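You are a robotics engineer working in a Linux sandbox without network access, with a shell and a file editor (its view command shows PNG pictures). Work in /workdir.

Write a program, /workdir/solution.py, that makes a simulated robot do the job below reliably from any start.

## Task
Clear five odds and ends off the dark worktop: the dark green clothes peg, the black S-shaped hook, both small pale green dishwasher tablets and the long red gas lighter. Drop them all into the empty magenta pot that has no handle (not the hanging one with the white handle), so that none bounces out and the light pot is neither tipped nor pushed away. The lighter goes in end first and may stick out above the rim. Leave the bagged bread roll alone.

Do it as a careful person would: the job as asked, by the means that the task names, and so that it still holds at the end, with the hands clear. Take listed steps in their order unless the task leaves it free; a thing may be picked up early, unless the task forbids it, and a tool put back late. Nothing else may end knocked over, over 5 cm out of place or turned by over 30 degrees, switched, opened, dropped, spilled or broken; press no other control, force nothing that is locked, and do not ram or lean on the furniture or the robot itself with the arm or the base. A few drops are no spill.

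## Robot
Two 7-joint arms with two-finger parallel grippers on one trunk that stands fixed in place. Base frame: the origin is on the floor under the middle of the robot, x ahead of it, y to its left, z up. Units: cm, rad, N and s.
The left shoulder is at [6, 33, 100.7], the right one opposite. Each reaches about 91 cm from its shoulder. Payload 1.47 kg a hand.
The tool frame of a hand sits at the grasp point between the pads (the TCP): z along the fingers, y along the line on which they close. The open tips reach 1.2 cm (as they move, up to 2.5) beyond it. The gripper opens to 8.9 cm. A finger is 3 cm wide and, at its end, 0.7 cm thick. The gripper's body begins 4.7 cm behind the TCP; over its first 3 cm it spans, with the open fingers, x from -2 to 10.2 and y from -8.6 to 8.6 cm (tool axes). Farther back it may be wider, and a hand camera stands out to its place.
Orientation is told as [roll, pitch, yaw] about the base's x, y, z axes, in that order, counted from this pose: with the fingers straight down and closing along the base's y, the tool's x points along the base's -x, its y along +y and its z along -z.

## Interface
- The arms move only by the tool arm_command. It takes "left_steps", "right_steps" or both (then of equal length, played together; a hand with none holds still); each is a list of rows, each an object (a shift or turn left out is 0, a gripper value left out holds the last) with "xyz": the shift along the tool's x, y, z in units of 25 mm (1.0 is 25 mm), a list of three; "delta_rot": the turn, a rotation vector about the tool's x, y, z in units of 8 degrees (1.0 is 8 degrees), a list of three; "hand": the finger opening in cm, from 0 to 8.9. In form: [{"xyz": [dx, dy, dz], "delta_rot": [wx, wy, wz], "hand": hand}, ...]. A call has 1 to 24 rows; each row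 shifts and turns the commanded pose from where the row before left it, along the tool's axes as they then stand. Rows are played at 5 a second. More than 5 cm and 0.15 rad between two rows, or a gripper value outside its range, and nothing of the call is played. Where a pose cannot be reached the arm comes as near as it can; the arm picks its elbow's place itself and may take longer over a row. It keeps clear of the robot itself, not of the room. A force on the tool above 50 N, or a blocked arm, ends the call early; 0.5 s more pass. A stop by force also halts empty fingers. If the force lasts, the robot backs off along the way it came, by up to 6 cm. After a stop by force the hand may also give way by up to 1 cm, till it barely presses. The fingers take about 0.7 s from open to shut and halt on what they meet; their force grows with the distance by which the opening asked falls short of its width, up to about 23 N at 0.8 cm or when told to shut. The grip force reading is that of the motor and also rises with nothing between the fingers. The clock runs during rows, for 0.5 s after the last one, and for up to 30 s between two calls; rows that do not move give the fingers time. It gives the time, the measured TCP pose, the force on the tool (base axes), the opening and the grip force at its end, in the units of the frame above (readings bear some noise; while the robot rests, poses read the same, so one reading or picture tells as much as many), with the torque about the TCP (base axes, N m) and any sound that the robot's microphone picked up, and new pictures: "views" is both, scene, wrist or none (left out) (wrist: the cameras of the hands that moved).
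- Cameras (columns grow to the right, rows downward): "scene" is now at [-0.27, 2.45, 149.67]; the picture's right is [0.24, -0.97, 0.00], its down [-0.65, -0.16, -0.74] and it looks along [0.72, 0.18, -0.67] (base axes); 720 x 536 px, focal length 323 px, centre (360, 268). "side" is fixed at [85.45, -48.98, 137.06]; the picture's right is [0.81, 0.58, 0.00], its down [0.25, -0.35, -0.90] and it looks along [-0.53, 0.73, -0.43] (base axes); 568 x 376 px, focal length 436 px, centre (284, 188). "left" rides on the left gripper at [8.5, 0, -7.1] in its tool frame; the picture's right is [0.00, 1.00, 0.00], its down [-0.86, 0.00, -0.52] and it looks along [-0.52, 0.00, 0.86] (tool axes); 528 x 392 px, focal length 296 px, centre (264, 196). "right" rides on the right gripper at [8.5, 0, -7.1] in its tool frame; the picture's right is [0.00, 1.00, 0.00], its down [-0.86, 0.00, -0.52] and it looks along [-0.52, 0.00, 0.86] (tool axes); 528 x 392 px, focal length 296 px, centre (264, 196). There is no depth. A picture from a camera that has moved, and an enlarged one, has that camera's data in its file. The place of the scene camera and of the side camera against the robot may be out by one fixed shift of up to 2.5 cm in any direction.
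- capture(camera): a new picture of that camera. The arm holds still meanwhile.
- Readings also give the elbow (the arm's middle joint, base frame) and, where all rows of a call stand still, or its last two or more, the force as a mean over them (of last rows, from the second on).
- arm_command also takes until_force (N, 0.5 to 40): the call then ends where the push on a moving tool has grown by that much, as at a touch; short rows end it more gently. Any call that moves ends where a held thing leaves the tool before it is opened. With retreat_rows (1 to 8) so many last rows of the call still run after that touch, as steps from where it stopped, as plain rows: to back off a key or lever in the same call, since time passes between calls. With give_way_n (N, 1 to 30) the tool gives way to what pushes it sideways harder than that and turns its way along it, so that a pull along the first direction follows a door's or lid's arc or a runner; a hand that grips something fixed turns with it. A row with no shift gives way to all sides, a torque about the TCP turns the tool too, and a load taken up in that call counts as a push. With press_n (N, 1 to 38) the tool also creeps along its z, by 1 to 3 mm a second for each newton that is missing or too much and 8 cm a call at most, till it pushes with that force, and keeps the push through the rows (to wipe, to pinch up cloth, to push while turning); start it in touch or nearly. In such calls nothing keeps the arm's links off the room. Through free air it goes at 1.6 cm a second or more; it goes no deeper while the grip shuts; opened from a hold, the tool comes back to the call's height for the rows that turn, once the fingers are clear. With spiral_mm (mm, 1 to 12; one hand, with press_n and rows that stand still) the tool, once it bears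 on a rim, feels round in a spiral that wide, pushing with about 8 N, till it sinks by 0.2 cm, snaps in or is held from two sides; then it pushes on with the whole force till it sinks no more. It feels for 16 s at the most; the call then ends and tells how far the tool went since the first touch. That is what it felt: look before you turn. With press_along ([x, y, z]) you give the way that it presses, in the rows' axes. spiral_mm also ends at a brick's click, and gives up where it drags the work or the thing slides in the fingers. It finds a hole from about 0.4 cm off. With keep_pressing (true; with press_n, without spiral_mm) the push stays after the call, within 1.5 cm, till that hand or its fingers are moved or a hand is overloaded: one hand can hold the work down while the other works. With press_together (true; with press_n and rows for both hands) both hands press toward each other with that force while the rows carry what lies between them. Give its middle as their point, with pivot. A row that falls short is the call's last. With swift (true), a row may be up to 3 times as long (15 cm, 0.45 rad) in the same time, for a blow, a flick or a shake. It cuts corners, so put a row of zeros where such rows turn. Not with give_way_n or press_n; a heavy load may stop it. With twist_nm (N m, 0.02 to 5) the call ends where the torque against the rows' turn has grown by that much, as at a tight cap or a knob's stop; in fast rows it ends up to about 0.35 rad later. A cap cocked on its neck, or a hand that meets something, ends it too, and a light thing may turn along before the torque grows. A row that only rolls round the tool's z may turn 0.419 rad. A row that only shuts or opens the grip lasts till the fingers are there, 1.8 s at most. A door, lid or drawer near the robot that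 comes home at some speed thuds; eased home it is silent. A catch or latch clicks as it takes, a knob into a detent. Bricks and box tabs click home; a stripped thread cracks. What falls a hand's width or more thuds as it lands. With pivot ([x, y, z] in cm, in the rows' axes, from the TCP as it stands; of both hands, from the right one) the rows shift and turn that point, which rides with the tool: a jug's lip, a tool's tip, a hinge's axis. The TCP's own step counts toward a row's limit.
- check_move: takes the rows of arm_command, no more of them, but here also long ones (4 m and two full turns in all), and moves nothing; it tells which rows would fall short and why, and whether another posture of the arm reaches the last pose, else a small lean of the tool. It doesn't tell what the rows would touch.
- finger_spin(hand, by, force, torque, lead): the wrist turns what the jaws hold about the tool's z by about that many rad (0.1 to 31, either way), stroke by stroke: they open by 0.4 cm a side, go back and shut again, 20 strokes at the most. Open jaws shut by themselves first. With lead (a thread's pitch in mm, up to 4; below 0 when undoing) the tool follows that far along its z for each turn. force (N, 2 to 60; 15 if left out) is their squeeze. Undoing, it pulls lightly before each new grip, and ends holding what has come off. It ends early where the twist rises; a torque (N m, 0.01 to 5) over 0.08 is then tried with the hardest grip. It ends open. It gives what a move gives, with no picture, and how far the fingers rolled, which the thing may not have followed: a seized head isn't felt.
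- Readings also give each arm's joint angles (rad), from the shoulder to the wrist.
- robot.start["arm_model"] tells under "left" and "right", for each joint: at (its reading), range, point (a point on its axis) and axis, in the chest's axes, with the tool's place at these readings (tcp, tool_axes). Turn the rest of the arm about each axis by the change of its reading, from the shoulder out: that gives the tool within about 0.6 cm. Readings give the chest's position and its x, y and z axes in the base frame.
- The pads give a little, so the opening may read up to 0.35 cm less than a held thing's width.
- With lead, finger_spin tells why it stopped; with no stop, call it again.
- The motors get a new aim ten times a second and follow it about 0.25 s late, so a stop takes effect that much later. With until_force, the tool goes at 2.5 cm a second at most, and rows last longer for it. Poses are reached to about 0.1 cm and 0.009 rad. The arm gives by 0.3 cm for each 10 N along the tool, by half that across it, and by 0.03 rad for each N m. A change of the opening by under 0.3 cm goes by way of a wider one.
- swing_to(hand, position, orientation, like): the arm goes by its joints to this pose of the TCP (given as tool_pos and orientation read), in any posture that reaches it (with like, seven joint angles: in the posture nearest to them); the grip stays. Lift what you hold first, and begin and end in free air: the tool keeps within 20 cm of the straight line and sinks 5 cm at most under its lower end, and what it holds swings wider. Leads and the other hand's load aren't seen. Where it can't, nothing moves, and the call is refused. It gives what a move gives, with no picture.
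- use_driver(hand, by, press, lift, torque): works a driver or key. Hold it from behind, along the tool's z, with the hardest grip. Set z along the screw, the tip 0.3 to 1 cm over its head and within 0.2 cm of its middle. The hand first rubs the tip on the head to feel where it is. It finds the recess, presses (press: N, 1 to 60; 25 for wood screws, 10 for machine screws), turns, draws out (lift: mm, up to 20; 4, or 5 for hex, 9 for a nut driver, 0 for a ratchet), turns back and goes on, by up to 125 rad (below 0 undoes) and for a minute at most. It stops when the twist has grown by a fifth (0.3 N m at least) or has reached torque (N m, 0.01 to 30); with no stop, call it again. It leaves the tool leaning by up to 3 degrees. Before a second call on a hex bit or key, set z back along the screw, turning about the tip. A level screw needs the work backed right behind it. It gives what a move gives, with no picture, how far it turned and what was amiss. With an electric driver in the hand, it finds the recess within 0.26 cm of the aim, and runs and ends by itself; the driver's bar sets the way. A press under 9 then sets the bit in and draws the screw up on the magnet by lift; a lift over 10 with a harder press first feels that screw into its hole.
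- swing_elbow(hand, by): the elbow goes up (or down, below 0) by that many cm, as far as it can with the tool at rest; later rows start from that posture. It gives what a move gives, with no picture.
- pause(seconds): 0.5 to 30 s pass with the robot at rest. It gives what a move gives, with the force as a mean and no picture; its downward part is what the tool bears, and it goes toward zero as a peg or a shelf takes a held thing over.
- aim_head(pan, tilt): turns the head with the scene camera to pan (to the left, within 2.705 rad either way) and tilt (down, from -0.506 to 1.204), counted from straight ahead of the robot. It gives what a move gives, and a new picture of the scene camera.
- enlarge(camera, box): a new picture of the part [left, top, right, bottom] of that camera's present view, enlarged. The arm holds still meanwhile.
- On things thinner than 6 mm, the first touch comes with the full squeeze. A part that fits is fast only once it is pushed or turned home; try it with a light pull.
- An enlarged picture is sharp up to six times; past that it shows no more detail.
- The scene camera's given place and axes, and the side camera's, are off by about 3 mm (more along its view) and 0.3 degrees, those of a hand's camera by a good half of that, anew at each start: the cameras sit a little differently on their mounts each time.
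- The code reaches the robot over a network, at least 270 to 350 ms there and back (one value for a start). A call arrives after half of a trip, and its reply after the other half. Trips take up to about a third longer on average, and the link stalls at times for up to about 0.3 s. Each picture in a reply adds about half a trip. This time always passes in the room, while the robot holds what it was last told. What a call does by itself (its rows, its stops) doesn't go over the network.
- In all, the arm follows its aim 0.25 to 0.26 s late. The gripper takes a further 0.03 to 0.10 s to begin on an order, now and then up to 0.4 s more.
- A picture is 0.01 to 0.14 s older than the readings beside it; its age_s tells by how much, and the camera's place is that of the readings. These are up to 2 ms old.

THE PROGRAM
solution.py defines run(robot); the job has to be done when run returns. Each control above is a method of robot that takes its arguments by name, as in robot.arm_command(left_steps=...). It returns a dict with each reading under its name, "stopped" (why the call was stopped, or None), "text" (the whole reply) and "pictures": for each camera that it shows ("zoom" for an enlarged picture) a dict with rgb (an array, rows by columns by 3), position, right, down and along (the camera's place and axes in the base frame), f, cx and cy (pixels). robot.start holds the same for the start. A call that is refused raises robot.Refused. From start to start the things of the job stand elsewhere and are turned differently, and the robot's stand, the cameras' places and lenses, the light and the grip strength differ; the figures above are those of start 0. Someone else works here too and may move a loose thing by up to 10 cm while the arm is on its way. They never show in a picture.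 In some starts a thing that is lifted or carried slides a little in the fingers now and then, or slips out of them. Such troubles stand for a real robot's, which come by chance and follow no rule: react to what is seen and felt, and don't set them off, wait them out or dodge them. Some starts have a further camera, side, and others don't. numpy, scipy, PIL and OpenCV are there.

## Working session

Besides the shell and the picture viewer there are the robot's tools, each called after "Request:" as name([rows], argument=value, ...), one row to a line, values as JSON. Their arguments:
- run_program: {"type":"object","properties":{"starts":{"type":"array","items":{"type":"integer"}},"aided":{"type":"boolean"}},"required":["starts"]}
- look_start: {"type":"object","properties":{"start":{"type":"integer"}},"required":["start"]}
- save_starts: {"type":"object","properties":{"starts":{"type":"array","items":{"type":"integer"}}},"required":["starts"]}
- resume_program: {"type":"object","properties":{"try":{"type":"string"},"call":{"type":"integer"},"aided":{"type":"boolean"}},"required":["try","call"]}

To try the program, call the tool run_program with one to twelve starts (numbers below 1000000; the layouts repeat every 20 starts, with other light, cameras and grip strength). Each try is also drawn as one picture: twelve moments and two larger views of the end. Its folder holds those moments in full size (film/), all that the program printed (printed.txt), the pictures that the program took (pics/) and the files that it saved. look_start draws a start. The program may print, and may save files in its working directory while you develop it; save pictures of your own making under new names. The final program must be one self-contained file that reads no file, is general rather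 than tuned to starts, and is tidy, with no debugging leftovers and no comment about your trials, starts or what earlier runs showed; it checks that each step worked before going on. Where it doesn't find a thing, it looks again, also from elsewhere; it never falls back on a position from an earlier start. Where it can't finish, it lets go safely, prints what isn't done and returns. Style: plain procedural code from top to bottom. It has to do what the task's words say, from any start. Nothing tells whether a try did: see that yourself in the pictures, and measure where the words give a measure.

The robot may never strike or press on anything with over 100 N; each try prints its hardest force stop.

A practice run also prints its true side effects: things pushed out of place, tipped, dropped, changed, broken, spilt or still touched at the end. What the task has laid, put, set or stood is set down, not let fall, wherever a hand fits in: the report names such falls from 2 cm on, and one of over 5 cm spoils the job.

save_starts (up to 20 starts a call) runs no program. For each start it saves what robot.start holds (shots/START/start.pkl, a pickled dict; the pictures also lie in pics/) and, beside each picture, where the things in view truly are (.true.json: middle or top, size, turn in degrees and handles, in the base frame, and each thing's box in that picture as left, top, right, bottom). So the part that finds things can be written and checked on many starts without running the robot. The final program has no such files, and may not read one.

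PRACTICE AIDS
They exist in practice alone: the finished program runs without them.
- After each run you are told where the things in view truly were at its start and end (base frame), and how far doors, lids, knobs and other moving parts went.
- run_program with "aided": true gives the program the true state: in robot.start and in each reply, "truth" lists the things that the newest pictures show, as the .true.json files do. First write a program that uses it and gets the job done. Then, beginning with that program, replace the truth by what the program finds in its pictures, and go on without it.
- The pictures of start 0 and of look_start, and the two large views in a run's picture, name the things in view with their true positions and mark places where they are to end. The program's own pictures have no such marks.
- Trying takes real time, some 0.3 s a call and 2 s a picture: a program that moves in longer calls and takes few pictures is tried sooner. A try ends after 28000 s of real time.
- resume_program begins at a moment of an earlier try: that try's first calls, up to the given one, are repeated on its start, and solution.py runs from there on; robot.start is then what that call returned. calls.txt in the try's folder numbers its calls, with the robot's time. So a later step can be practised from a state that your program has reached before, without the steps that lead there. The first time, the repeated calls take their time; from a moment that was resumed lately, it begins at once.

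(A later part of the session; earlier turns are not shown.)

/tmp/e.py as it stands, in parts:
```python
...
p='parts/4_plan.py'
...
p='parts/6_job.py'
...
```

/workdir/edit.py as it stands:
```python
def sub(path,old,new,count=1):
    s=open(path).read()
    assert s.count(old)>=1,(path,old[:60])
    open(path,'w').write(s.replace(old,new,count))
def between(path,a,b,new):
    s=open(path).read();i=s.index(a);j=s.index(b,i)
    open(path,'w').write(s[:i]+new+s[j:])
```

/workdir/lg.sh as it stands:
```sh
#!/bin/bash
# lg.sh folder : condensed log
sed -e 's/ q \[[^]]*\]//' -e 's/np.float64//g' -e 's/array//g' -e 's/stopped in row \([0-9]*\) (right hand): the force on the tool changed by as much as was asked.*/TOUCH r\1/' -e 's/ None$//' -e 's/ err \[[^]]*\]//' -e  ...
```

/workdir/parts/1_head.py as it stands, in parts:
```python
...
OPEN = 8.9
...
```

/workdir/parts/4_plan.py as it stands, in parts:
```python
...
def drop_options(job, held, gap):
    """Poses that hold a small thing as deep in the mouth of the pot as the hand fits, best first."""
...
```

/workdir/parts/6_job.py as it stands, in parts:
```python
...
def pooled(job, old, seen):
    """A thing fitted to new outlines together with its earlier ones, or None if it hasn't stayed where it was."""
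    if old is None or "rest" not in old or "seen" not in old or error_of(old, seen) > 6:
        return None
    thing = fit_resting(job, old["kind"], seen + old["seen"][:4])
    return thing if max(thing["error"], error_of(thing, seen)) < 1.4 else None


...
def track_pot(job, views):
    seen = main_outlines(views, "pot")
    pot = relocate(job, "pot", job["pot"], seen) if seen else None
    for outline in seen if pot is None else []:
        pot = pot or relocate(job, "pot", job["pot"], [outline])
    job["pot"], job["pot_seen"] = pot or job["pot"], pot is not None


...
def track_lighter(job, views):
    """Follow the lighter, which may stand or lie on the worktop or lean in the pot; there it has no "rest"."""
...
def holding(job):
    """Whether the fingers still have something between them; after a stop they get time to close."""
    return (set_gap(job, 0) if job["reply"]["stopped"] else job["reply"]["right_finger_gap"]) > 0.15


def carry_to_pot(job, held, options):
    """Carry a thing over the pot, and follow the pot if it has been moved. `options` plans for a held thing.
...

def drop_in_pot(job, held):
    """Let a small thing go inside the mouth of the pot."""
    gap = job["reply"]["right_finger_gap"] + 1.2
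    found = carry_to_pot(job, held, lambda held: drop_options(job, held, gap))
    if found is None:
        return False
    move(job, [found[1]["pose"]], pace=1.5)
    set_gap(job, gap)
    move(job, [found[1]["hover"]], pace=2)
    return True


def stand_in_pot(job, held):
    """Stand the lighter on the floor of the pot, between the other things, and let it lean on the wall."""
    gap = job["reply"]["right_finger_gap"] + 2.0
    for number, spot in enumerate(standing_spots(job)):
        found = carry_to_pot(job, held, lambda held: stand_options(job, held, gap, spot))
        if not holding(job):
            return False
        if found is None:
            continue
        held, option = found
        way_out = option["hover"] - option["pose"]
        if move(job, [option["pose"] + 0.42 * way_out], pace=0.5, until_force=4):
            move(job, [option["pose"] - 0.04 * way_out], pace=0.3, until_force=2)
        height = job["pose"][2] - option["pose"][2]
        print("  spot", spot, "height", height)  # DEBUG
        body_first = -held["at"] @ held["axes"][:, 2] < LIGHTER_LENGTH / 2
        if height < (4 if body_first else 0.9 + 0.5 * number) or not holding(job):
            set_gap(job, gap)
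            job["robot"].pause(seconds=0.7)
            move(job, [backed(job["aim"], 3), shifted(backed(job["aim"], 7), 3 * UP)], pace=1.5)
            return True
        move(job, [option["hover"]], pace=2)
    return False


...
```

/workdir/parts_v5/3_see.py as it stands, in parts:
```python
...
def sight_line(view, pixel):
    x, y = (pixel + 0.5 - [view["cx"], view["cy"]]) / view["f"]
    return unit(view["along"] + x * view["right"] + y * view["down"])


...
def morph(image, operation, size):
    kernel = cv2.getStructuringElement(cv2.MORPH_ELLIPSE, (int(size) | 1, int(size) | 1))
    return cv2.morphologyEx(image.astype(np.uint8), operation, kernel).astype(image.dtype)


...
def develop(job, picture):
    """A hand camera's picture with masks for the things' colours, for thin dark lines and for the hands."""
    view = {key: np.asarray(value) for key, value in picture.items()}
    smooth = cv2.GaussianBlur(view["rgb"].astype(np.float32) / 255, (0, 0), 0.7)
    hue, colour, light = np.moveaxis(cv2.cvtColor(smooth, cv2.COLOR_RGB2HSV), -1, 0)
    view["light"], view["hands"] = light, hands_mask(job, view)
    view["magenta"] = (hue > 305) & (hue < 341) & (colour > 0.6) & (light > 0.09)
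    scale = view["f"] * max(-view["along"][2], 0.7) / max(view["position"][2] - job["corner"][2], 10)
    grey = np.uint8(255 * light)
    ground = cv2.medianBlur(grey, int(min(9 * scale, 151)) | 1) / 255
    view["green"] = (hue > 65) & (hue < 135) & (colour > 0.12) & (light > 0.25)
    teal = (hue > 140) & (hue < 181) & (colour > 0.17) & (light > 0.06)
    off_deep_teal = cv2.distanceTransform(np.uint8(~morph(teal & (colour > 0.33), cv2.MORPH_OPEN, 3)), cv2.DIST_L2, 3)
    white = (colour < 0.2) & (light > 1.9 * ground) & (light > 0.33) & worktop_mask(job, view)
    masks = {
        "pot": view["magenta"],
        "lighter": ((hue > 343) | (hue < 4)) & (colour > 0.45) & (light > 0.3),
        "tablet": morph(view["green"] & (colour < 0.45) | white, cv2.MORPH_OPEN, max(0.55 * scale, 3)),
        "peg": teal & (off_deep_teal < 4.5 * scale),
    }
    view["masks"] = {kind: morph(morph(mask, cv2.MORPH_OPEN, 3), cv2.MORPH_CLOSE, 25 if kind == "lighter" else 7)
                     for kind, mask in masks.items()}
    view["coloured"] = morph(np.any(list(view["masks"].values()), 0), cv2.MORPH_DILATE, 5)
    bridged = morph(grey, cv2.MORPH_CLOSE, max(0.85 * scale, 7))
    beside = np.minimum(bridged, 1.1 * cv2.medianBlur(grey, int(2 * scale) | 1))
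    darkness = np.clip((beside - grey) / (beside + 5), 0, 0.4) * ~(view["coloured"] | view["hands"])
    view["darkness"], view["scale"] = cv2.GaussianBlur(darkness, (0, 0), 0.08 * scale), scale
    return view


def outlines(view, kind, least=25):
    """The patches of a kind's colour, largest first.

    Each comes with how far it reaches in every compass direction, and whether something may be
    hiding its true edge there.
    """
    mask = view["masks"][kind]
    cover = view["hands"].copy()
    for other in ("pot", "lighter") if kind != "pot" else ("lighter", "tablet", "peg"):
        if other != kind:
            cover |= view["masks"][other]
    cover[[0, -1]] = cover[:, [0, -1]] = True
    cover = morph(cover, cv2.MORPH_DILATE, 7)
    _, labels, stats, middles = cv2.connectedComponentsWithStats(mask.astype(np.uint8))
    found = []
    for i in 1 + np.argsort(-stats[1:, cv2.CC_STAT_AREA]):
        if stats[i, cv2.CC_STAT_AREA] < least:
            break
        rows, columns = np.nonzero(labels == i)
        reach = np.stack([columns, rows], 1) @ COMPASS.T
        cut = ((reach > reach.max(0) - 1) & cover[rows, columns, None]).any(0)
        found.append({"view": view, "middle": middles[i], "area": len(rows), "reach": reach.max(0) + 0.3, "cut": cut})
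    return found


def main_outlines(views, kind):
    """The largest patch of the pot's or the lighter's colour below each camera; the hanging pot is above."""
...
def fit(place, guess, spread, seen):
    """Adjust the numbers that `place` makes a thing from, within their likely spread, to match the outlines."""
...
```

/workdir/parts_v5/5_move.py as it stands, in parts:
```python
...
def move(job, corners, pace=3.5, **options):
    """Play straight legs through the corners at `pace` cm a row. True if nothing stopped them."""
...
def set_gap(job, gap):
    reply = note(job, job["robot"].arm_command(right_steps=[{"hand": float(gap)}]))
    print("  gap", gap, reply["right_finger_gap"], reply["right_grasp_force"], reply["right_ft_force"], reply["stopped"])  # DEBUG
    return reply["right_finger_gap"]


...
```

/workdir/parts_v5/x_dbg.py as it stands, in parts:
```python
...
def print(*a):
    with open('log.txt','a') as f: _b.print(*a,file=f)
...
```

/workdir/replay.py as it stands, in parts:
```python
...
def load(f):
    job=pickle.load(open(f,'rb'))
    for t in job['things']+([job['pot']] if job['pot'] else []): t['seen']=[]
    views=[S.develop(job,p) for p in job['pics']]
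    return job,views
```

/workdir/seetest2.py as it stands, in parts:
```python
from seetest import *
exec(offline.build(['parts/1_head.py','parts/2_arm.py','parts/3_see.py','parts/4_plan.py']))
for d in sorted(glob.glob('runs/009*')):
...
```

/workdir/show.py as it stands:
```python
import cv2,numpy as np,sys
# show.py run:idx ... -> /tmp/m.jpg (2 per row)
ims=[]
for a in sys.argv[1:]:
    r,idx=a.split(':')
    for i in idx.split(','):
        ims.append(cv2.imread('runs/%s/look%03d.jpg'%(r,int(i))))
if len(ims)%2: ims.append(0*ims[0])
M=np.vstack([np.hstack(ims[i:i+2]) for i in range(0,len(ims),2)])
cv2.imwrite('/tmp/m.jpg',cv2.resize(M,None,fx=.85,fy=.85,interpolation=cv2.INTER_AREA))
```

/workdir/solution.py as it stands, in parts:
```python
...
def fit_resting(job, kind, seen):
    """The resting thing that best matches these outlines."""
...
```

Request:
resume_program(try="runs/018_start72", call=34)

```text
start 72: the program ran to its end; ended at 87 s after 11 calls; force stops 0; side effects: none; picture: runs/020_start72/film.png
truly, at the start (base frame, cm): green peg middle [47.2, 11.3, 87.2], turned -52.0 degrees; magenta pot middle [63.8, 8.6, 92.3], turned -13.0 degrees; dishwasher tablet middle [54.8, 3.9, 87.2], turned -2.0 degrees; black S-hook middle [48.9, 0.2, 87.4], turned 1.0 degrees; dishwasher tablet middle [52.9, -8.7, 87.2], turned -53.0 degrees; red gas lighter middle [76.0, -9.6, 96.5], turned 62.0 degrees; terracotta mug middle [64.7, 21.0, 108.5], turned -2.0 degrees; wooden paddle board middle [58.2, 32.5, 103.2], turned -90.0 degrees; peg's jaw middle [47.3, 11.2, 88.0], turned to -0.0 degrees (shut 0.0, open 30.0); thin wooden board middle [60.4, 37.3, 101.8], turned -90.0 degrees; small steel bowl middle [72.5,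 31.3, 114.7], turned -90.0 degrees; steel plate middle [67.9, 41.8, 117.9], turned -128.0 degrees; black and white mug middle [67.0, 32.2, 98.1], turned -102.0 degrees; bread roll in a bag middle [50.8, 38.2, 88.8]
truly, at the end (base frame, cm): green peg middle [47.2, 11.2, 87.2], turned -52.0 degrees; magenta pot middle [65.5, 15.1, 92.3], turned -14.0 degrees; dishwasher tablet middle [54.8, 3.9, 87.2], turned -2.0 degrees; black S-hook middle [48.9, 0.2, 87.4], turned 1.0 degrees; dishwasher tablet middle [52.9, -8.7, 87.2], turned -53.0 degrees; red gas lighter middle [76.0, -9.6, 96.5], turned 62.0 degrees; terracotta mug middle [64.7, 21.0, 108.5], turned -2.0 degrees; peg's jaw middle [47.3, 11.0, 88.0], turned to -0.0 degrees (shut 0.0, open 30.0); wooden paddle board middle [58.2, 32.5, 103.2], turned -90.0 degrees; bread roll in a bag middle [50.8, 38.2, 88.8]; washing-up liquid middle [76.6, 7.4, 98.8], turned -24.0 degrees; thin wooden board middle [60.4, 37.3, 101.8], turned -90.0 degrees; small steel bowl middle [72.5, 31.3, 114.7], turned -90.0 degrees; black and white mug middle [67.0, 32.2, 98.1], turned -102.0 degrees; left rubber glove middle [78.3, 29.4, 120.0], turned -91.0 degrees; lighter's button middle [76.9, -10.6, 95.8], slid to -0.0 (shut 0.0, open 0.3)
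truly, parts that move: peg's jaw turns from 0 (shut) to 30 (open) degrees: -0 at the start, -0 to -0 on the way, -0 at the end; dishwasher program dial turns from 0 (shut) to 180 (open) degrees: 0 at the start, 0 to 0 on the way, 0 at the end; dishwasher power button slides from 0 (shut) to 3 (open) mm: -0 at the start, -0 to -0 on the way, -0 at the end; lighter's button slides from 0 (shut) to 3 (open) mm: -0 at the start, -0 to -0 on the way, -0 at the end; dishwasher start button slides from 0 (shut) to 3 (open) mm: -0 at the start, -0 to -0 on the way, -0 at the end
```

```bash
cd /workdir && ./lg.sh 020_start72 200 | head -40; ls runs/020_start72
```

```text
pot [65.26 14.79 86.72] 1.712690170407758 corner
 mv t 78.8 [ 54.3 0.73 111.76 -2.53 0.31 -0.44] gap 8.87 F [0.5, -0.1, -0.6]
 edges 0.21 0.22
pot [65. 14.87 86.8 ] 1.696471492145105 corner [ 44.3 -15.38 86.8 ]
 mv t 82.1 [ 48.06 -3.22 111.83 -2.53 0.31 -0.44] gap 8.87 F [0.2, -0.9, 0.6]
 edges 0.23 0.24
pot [65.16 14.68 86.62] 2.3544715329097605 corner [ 44.06 -15.47 86.62]
 mv t 85.4 [ 48.57 8.18 111.65 -2.37 0.38 -0.39] gap 8.87 F [0.7, 0.3, 1.0]
 edges 0.23 0.24
pot [65.12 14.81 86.72] 1.7379825058685408 corner [ 44.02 -15.49 86.72]
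Not done: the pot and the edges of the worktop were not found.
calls.txt
film
film.png
log.txt
look001.pkl
look002.pkl
look003.pkl
look004.pkl
pics
printed.txt
solution.py
```

```bash
cd /workdir && python3 - <<'EOF'
import pickle,cv2,numpy as np
rows=[]
for n in (2,4):
    j=pickle.load(open('runs/020_start72/look%03d.pkl'%n,'rb'))
    rows.append(np.hstack([p['rgb'][:,:,::-1] for p in j['pics']]))
cv2.imwrite('/tmp/m.jpg',np.vstack(rows))
EOF
```

```text
(no output)
```

View /tmp/m.jpg

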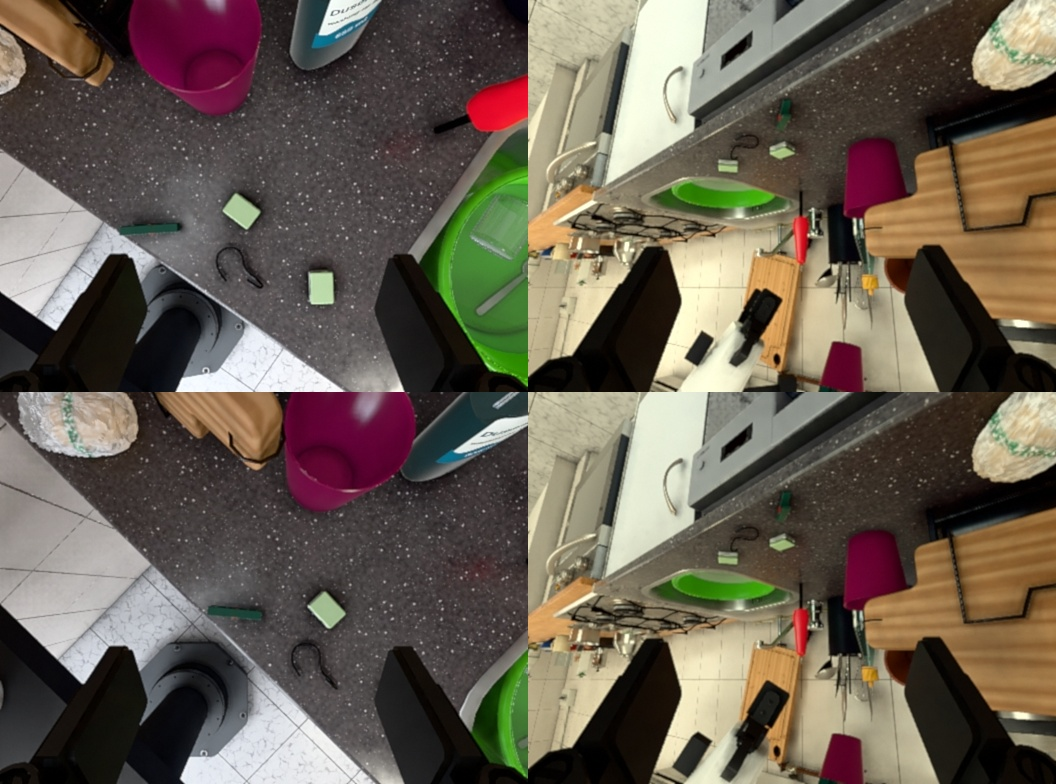

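```bash
cd /workdir && cat > /tmp/e3.py <<'EOF'
from edit import *
sub('parts/3_see.py','''    scale = view["f"] * max(''','''    view["wood_or_clay"] = morph((hue > 8) & (hue < 42) & (colour > 0.42), cv2.MORPH_OPEN, 5)
    scale = view["f"] * max(''')
sub('parts/3_see.py','''    cover = view["hands"].copy()
''','''    cover = view["hands"] | view["wood_or_clay"] & (kind == "pot")
''')
EOF
PYTHONPATH=. python3 /tmp/e3.py && ./build.sh t_resume_all.py && cat replay.py && cat > /tmp/potfit.py <<'EOF'
import sys;sys.path.insert(0,'/workdir')
from replay import *
import re
np.set_printoptions(precision=2,suppress=True)
def place(n): return {"kind": "pot", "rest": 0, "at": n, "axes": np.eye(3)}
fs=sorted(glob.glob('runs/020_start72/look00*.pkl'))+sorted(glob.glob('runs/01[89]_*/look002.pkl'))
for f in fs:
    job=pickle.load(open(f,'rb'))
    views=[S.develop(job,p) for p in job['pics']];out=[]
    for w in (1,0):
        if not w:
            for v in views: v['wood_or_clay']=v['wood_or_clay']&False
        seen=S.main_outlines(views,'pot')
        p=S.fit(place,seen[-1]["view"]["position"] + 45 * S.sight_line(seen[-1]["view"], seen[-1]["middle"]),100,seen)
        out+=[p['at'],round(p['error'],2),[int(o['cut'].sum()) for o in seen]]
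    print(f[5:],*out)
EOF
python3 /tmp/potfit.py
```

```text
1451 solution.py
import pickle,glob,sys,numpy as np,cv2,importlib.util,os
os.makedirs('/tmp/rp',exist_ok=True)
spec=importlib.util.spec_from_file_location('S','/workdir/solution.py');S=importlib.util.module_from_spec(spec);spec.loader.exec_module(S)
S.print=print
def load(f):
    job=pickle.load(open(f,'rb'))
    for t in job['things']+([job['pot']] if job['pot'] else []): t['seen']=[]
    views=[S.develop(job,p) for p in job['pics']]
    return job,views
020_start72/look001.pkl [65.26 14.82 86.86] 0.9 [0, 10] [65.26 14.79 86.72] 1.71 [0, 6]
020_start72/look002.pkl [65.04 14.91 86.92] 0.61 [11, 11] [65.   14.87 86.8 ] 1.7 [11, 6]
020_start72/look003.pkl [65.09 14.78 86.79] 1.23 [15, 8] [65.16 14.68 86.62] 2.35 [15, 4]
020_start72/look004.pkl [65.09 14.89 86.88] 0.66 [11, 8] [65.12 14.81 86.72] 1.74 [10, 3]
018_start71/look002.pkl [73.16  0.5  86.53] 0.71 [8, 0] [73.16  0.5  86.53] 0.71 [8, 0]
018_start72/look002.pkl [63.4   8.5  86.92] 0.43 [9, 11] [63.39  8.49 86.92] 0.5 [9, 10]
018_start74/look002.pkl [57.51  4.36 86.44] 0.63 [9, 6] [57.51  4.36 86.44] 0.63 [9, 6]
018_start75/look002.pkl [65.25  6.95 86.45] 0.85 [9, 0] [65.25  6.95 86.45] 0.85 [9, 0]
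018_start76/look002.pkl [61.93  7.39 86.46] 0.83 [8, 0] [61.93  7.39 86.46] 0.83 [8, 0]
018_start77/look002.pkl [66.09  3.08 86.73] 0.37 [9, 5] [66.09  3.08 86.73] 0.37 [9, 5]
018_start78/look002.pkl [69.23 -4.08 86.23] 0.7 [6, 0] [69.23 -4.08 86.23] 0.7 [6, 0]
018_start79/look002.pkl [70.38  4.14 86.39] 0.47 [9, 0] [70.38  4.14 86.39] 0.47 [9, 0]
018_start80/look002.pkl [63.14  9.07 86.54] 0.7 [9, 0] [63.14  9.07 86.54] 0.7 [9, 0]
018_start86/look002.pkl [70.36  3.37 86.57] 0.39 [10, 7] [70.36  3.37 86.57] 0.39 [10, 7]
018_start93/look002.pkl [64.2  -1.92 86.57] 0.75 [7, 2] [64.2  -1.92 86.57] 0.75 [7, 2]
019_start72/look002.pkl [63.39  8.48 86.93] 0.46 [9, 11] [63.39  8.48 86.93] 0.46 [9, 11]
019_start81/look002.pkl [70.7   2.65 86.37] 0.56 [6, 3] [70.7   2.65 86.37] 0.56 [6, 3]
019_start82/look002.pkl [64.41 -2.72 86.32] 0.41 [7, 0] [64.41 -2.72 86.32] 0.41 [7, 0]
019_start83/look002.pkl [63.22  3.97 86.33] 0.49 [10, 1] [63.22  3.97 86.33] 0.49 [10, 1]
```

Request:
resume_program(try="runs/018_start72", call=34)

```text
start 72: the program ran to its end; ended at 358 s after 139 calls; force stops 0; side effects: none; picture: runs/021_start72/film.png
truly, at the start (base frame, cm): green peg middle [47.2, 11.3, 87.2], turned -52.0 degrees; magenta pot middle [63.8, 8.6, 92.3], turned -13.0 degrees; dishwasher tablet middle [54.8, 3.9, 87.2], turned -2.0 degrees; black S-hook middle [48.9, 0.2, 87.4], turned 1.0 degrees; dishwasher tablet middle [52.9, -8.7, 87.2], turned -53.0 degrees; red gas lighter middle [76.0, -9.6, 96.5], turned 62.0 degrees; terracotta mug middle [64.7, 21.0, 108.5], turned -2.0 degrees; wooden paddle board middle [58.2, 32.5, 103.2], turned -90.0 degrees; peg's jaw middle [47.3, 11.2, 88.0], turned to -0.0 degrees (shut 0.0, open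 30.0); thin wooden board middle [60.4, 37.3, 101.8], turned -90.0 degrees; small steel bowl middle [72.5, 31.3, 114.7], turned -90.0 degrees; steel plate middle [67.9, 41.8, 117.9], turned -128.0 degrees; black and white mug middle [67.0, 32.2, 98.1], turned -102.0 degrees; bread roll in a bag middle [50.8, 38.2, 88.8]
truly, at the end (base frame, cm): green peg middle [66.0, 14.3, 87.5], turned 4.0 degrees; magenta pot middle [65.5, 15.1, 92.3], turned -14.0 degrees; dishwasher tablet middle [66.4, 16.6, 88.9], turned 132.0 degrees; black S-hook middle [67.1, 15.6, 89.1], turned -109.0 degrees; dishwasher tablet middle [63.7, 15.9, 88.3], turned 155.0 degrees; red gas lighter middle [64.9, 12.3, 97.9], turned 92.0 degrees; wooden paddle board middle [58.2, 32.5, 103.2], turned -90.0 degrees; bread roll in a bag middle [50.8, 38.2, 88.8]; thin wooden board middle [60.4, 37.3, 101.8], turned -90.0 degrees; terracotta mug middle [64.7, 21.0, 108.5], turned -2.0 degrees; lighter's button middle [66.1, 12.0, 97.2], slid to -0.0 (shut 0.0, open 0.3); dishwasher program dial middle [42.9, 34.0, 73.5], turned to 0.0 degrees (shut 0.0, open 180.0); black and white mug middle [67.0, 32.2, 98.1], turned -102.0 degrees; dishwasher start button middle [43.5, -5.8, 73.0], slid to -0.0 (shut 0.0, open 0.3); steel plate middle [67.9, 41.8, 117.9], turned -128.0 degrees; washing-up liquid middle [76.6, 7.4, 98.8], turned -24.0 degrees
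truly, parts that move: peg's jaw turns from 0 (shut) to 30 (open) degrees: -0 at the start, -0 to -0 on the way, -0 at the end; lighter's button slides from 0 (shut) to 3 (open) mm: -0 at the start, -0 to -0 on the way, -0 at the end; dishwasher start button slides from 0 (shut) to 3 (open) mm: -0 at the start, -0 to -0 on the way, -0 at the end; dishwasher program dial turns from 0 (shut) to 180 (open) degrees: 0 at the start, 0 to 0 on the way, 0 at the end; tap spout turns from 0 (shut) to 22 (open) degrees: 0 at the start, 0 to 0 on the way, 0 at the end; tap knob turns from 0 (shut) to 85 (open) degrees: 0 at the start, 0 to 0 on the way, 0 at the end
Done: all five things are in the pot.
```

View /workdir/runs/021_start72/film.png

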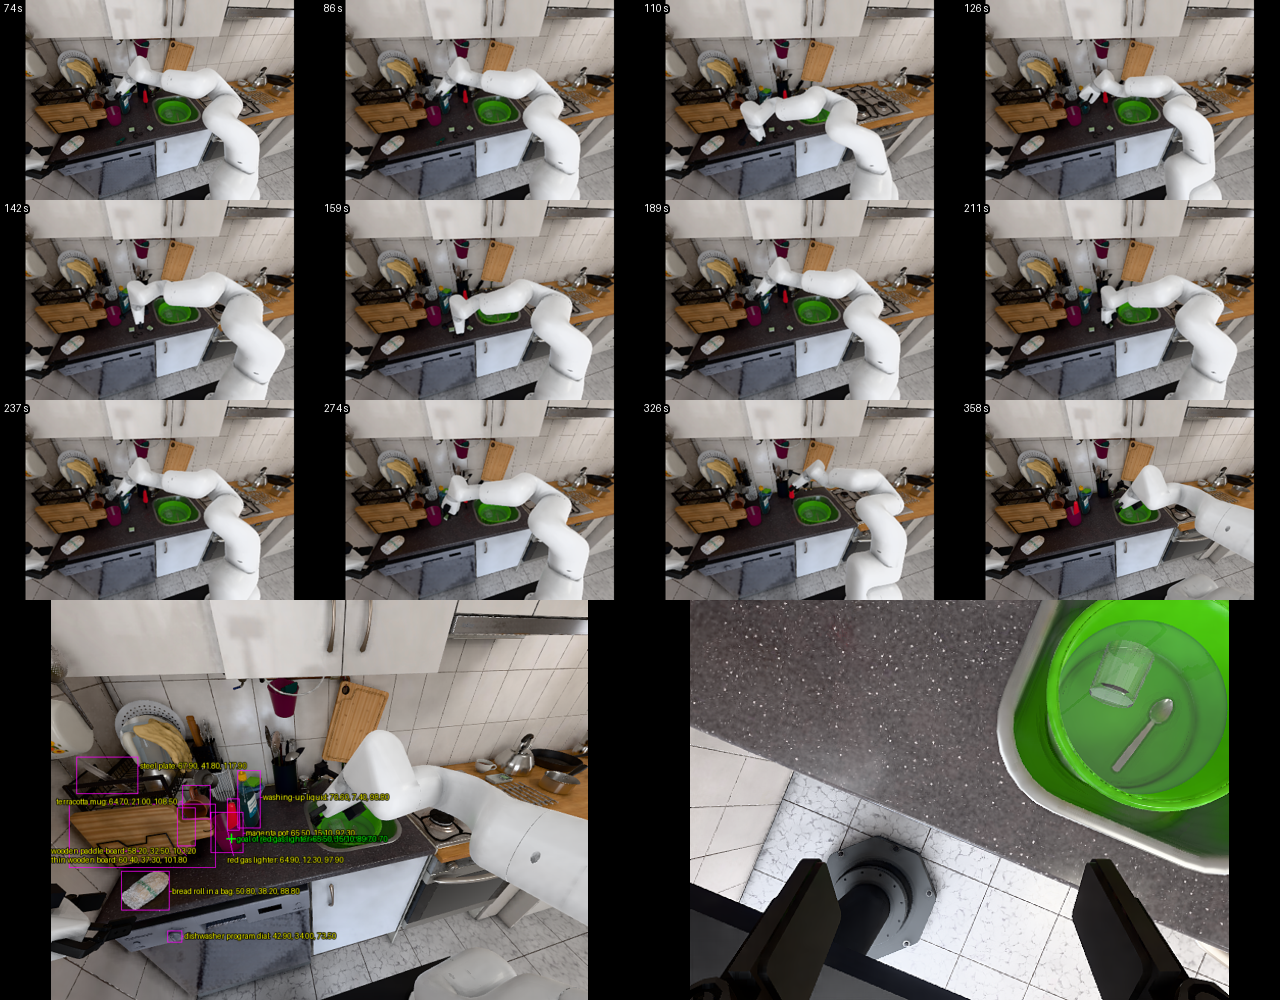

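```bash
cd /workdir && ./lg.sh 021_start72 170 | grep -E "==|over pot|change|spot|LET|held|in pot" 
```

```text
 change False
== peg [46.92 11.12 86.87] [46.92 11.12 89.59 -0.94 0. -0. ] 3.2 1.97
 over pot True (([ 64.68, 12.33, 100.02, -0.17, 0.77, -0.14]), (0.49))
 change 18.495
== hook [48.72 0.3 86.71] [48.92 -2.6 89.4 -1.57 0. -0. ] 2.5006925069518795 1.93
 over pot True (([ 67.5 , 11.74, 101.62, -0.17, 0.77, -0.14]), (0.83))
 change 4.4775
== tablet [52.61 -8.87 86.9 ] [52.61 -8.87 89.22 -2.56 0. -0. ] 4.6 2.1
 over pot True (([64.9 , 13.3 , 99.15, -5.06, 0.69, -0.25]), (0.93))
 change 16.47
== tablet [54.54 3.7 87.02] [54.54 3.7 89.22 -1.56 0. -0. ] 4.6 1.79
 over pot True (([65.08, 13.89, 98.16, -5.06, 0.57, -0.21]), (0.61))
 change 12.487499999999999
== lighter [ 79.07 -12.39 85.87] [ 78.89 -12.87 101.87 -1.92 0.66 -0.24] 5.5 2.06
 held 2 ((0.7), ([-0. , 0.28, 0.41]))
 over pot True (([ 64.7 , 10.94, 102.24, -1.57, 0.91, -0. ]), (1.21))
 spot [-0.6 -0.9 0.3] height 1.4681029558088312
 in pot? 0.42 [[2.729607990965647, -3.7521291639650656, 2.1793994565247488], [-3.3554021408050048, -2.5825816931408063, 21.090105694255186]]
 change 19.1925
```

```bash
cd /workdir && ./lg.sh 021_start72 400 | grep -E " look|== |hover" | sed -E 's/(peg|hoo|tab)\*? r[0-9] \[[^]]*\] y-?[0-9]+ e[0-9.]+//g; s/\| //g' | cut -c1-160
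```

```text
 look3 pot [65.1 14.96 86.9 ] True 0.78 lig* r0 [75.8 -9.7] y-126 e0.98    
 look4 pot [65.16 14.93 86.87] True 0.84   lig* r0 [76.2 -9.8] y171 e1.00  
== peg [46.92 11.12 86.87] [46.92 11.12 89.59 -0.94 0. -0. ] 3.2 1.97
 look5 pot [65.16 14.93 86.87] False 0.84  lig r0 [76.2 -9.8] y171 e1.00   
 at hover (True, (0.06)) (([46.95, 11.18, 89.59, -0.93, 0. , -0. ]), (3.2), (1.97))
 look6 pot [65.23 14.84 86.78] True 0.89  lig r0 [76.2 -9.8] y171 e1.00  
 look7 pot [65.26 14.81 86.74] True 0.75  lig* r0 [ 76.1 -10. ] y-71 e0.88  
== hook [48.72 0.3 86.71] [48.92 -2.6 89.4 -1.57 0. -0. ] 2.5006925069518795 1.93
 look8 pot [65.26 14.75 86.72] True 0.72  lig* r0 [ 76.2 -10. ] y-70 e0.86  
 at hover (True, (0.29)) (([48.96, -2.29, 89.4 , -1.62, 0. , -0. ]), (2.7427122657112406), (1.93))
 look9 pot [65.26 14.75 86.7 ] True 0.67  lig* r0 [ 76.2 -10. ] y-70 e0.86 
 look10 pot [65.2 14.81 86.75] True 0.68  lig* r0 [ 76.2 -10. ] y-70 e0.85 
== tablet [52.61 -8.87 86.9 ] [52.61 -8.87 89.22 -2.56 0. -0. ] 4.6 2.1
 look11 pot [65.56 14.36 86.47] True 1.26  lig* r0 [ 79. -12.4] y-79 e0.40 
 at hover (True, (0.03)) (([52.61, -8.85, 89.22, -2.48, 0. , -0. ]), (4.6), (2.1))
 look12 pot [65.38 14.53 86.65] True 1.05  lig* r0 [ 79. -12.4] y-79 e0.40
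 look13 pot [65.31 14.69 86.7 ] True 0.99 lig* r0 [ 79.1 -12.4] y-80 e0.40 
== tablet [54.54 3.7 87.02] [54.54 3.7 89.22 -1.56 0. -0. ] 4.6 1.79
 look14 pot [65.3 14.69 86.7 ] True 0.97 lig r0 [ 79.1 -12.4] y-80 e0.40 
 at hover (True, (0.05)) (([54.58, 3.73, 89.22, -1.58, 0. , -0. ]), (4.6), (1.69))
 look15 pot [65.35 14.66 86.73] True 0.93 lig r0 [ 79.1 -12.4] y-80 e0.40
 look16 pot [65.29 14.76 86.76] True 0.83 lig r0 [ 79.1 -12.4] y-80 e0.40
== lighter [ 79.07 -12.39 85.87] [ 78.89 -12.87 101.87 -1.92 0.66 -0.24] 5.5 2.06
 look17 pot [65.34 14.71 86.7 ] True 0.97 lig* r0 [75.7 -9.8] y-116 e0.60
 at hover (True, (4.24)) (([ 75.44, -10.26, 102.49, -2.09, 0.68, -0.39]), 5.5, (3.0))
 look18 pot [65.28 14.73 86.63] True 0.94 lig* r0 [75.7 -9.8] y-122 e0.63
 at hover (True, (0.01)) (([ 75.44, -10.25, 102.49, -2.09, 0.68, -0.39]), 5.5, (3.0))
 look19 pot [65.33 14.63 86.6 ] True 1.0 lig* r0 [75.7 -9.8] y55 e0.61
 look20 pot [65.3 14.64 86.61] True 0.99 
 look21 pot [65.26 14.74 86.65] True 1.04 lig* rNone [68. 11.] y-98 e0.42
```

```bash
cd /workdir && python3 show.py 021_start72:10,11
```

```text
(no output)
```

View /tmp/m.jpg

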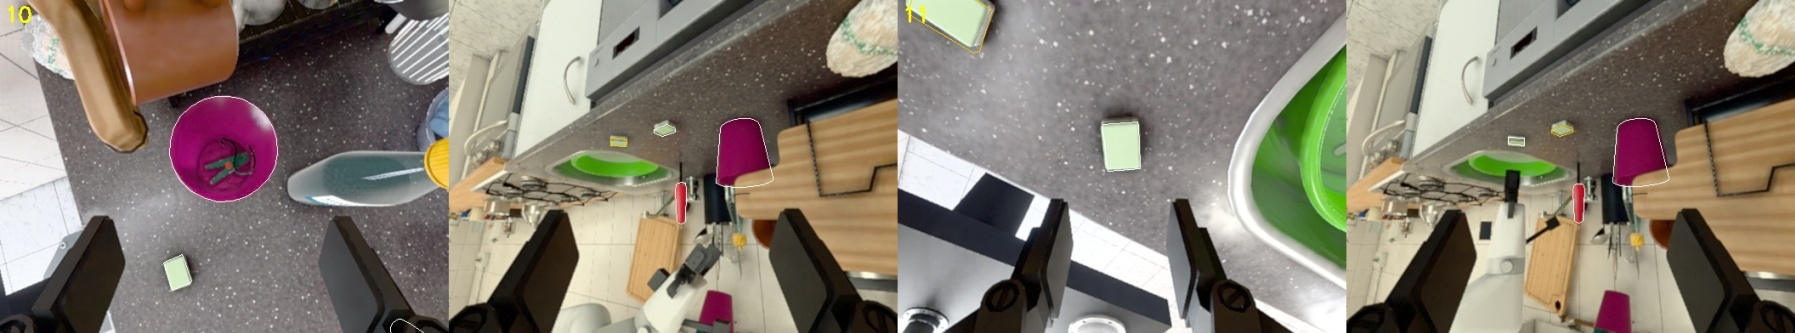

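```bash
cd /workdir && cp solution.py /tmp/sol_old.py && cat > /tmp/e4.py <<'EOF'
from edit import *
sub('parts/6_job.py','''    """A thing fitted to new outlines together with its earlier ones, or None if it hasn't stayed where it was."""''','''    """A thing fitted to new outlines and to earlier ones from elsewhere, or None if it hasn't stayed where it was."""''')
sub('parts/6_job.py','''    thing = fit_resting(job, old["kind"], seen + old["seen"][:4])
''','''    places = np.array([outline["view"]["position"] for outline in seen])
    earlier = [outline for outline in old["seen"]
               if np.linalg.norm(places - outline["view"]["position"], axis=1).min() > 2]
    thing = fit_resting(job, old["kind"], seen + earlier[:3])
''')
EOF
PYTHONPATH=. python3 /tmp/e4.py && ./build.sh && cat > seq.py <<'EOF'
import sys,pickle,glob,importlib.util,numpy as np,re
from multiprocessing import Pool
np.set_printoptions(precision=1,suppress=True,linewidth=200)
def mod(p):
    spec=importlib.util.spec_from_file_location('S',p);S=importlib.util.module_from_spec(spec);spec.loader.exec_module(S);S.print=lambda *a:0;return S
def one(a):
    path,run=a;S=mod(path)
    fs=sorted(glob.glob('runs/%s/look*.pkl'%run))[2:]
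    pot=None;things=[];P=[];L=[]
    for f in fs:
        j=pickle.load(open(f,'rb'))
        if 'lighter' in j['lifted']: break
        if pot is None: pot={**j['pot']};
        j['pot']=pot;j['things']=things
        views=[S.develop(j,p) for p in j['pics']]
        S.track_pot(j,views);S.track_lighter(j,views);pot=j['pot'];things=j['things']
        P.append(pot['at'][:2]);L+=[t['at'][:2] for t in things]
    P=np.array(P);L=np.array(L)
    return run,np.linalg.norm(P-P[-1],axis=1).max().round(1),P[-1],np.linalg.norm(L-L[-1],axis=1).max().round(1),L[-1]
runs=sys.argv[1:]
R=Pool(2).map(one,[(p,r) for r in runs for p in ('/tmp/sol_old.py','/workdir/solution.py')],1)
for a,b in zip(R[::2],R[1::2]): print(*a,'|',*b[1:])
EOF
time python3 seq.py 021_start72 019_start81 019_start82 019_start83 018_start74 018_start75 018_start76 018_start77 018_start78 018_start79
```

```text
1444 solution.py
021_start72 0.4 [65.3 14.6] 4.0 [75.7 -9.8] | 0.5 [65.3 14.8] 0.2 [75.7 -9.8]
019_start81 0.1 [70.7  2.7] 0.2 [84.  -2.9] | 0.1 [70.7  2.6] 0.2 [84.  -2.9]
019_start82 0.1 [64.4 -2.7] 0.6 [80.4 -1.7] | 0.1 [64.5 -2.7] 0.6 [80.4 -1.7]
019_start83 0.2 [63.3  4. ] 0.2 [72.9 -2. ] | 0.2 [63.3  4. ] 0.2 [72.9 -2. ]
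018_start74 0.3 [57.5  4.1] 1.3 [73.6 -0.9] | 0.6 [57.5  4. ] 1.3 [73.6 -0.9]
018_start75 0.1 [65.2  7. ] 0.5 [ 78.  -11.7] | 0.2 [65.1  7. ] 0.4 [ 77.9 -11.7]
018_start76 0.2 [62.1  7.4] 2.8 [ 61.3 -12.2] | 0.3 [62.1  7.4] 0.5 [ 61.3 -12.1]
018_start77 0.4 [66.2  3.1] 0.2 [76.4 -9.1] | 0.4 [66.2  3.2] 0.3 [76.4 -9.1]
018_start78 0.4 [69.2 -4.2] 0.6 [64.5 12.7] | 0.5 [69.2 -4.3] 0.6 [64.4 12.6]
018_start79 0.1 [70.3  4.1] 3.2 [ 68.1 -12.5] | 0.1 [70.3  4.1] 0.1 [ 68.1 -12.5]
real	2m11.251s
user	4m6.970s
sys	0m1.908s
```

```bash
cd /workdir && cat > /tmp/e5.py <<'EOF'
from edit import *
between('parts/6_job.py','def drop_in_pot','def stand_in_pot','''def drop_in_pot(job, held):
    """Let a small thing go inside the mouth of the pot; after a touch on the way in, look and aim again."""
    gap = job["reply"]["right_finger_gap"] + 1.2
    for _ in range(3):
        found = carry_to_pot(job, held, lambda held: drop_options(job, held, gap))
        if found is None:
            return False
        option = found[1]
        if move(job, [option["pose"]], pace=0.5, until_force=5) or not holding(job):
            set_gap(job, gap)
            move(job, [option["hover"]], pace=2)
            return True
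        move(job, [option["hover"]], pace=2)
    return False


''')
sub('parts/5_move.py','''{"hand": float(gap)}''','''{"hand": float(min(gap, OPEN))}''')
EOF
PYTHONPATH=. python3 /tmp/e5.py && ./build.sh
```

```text
1448 solution.py
```

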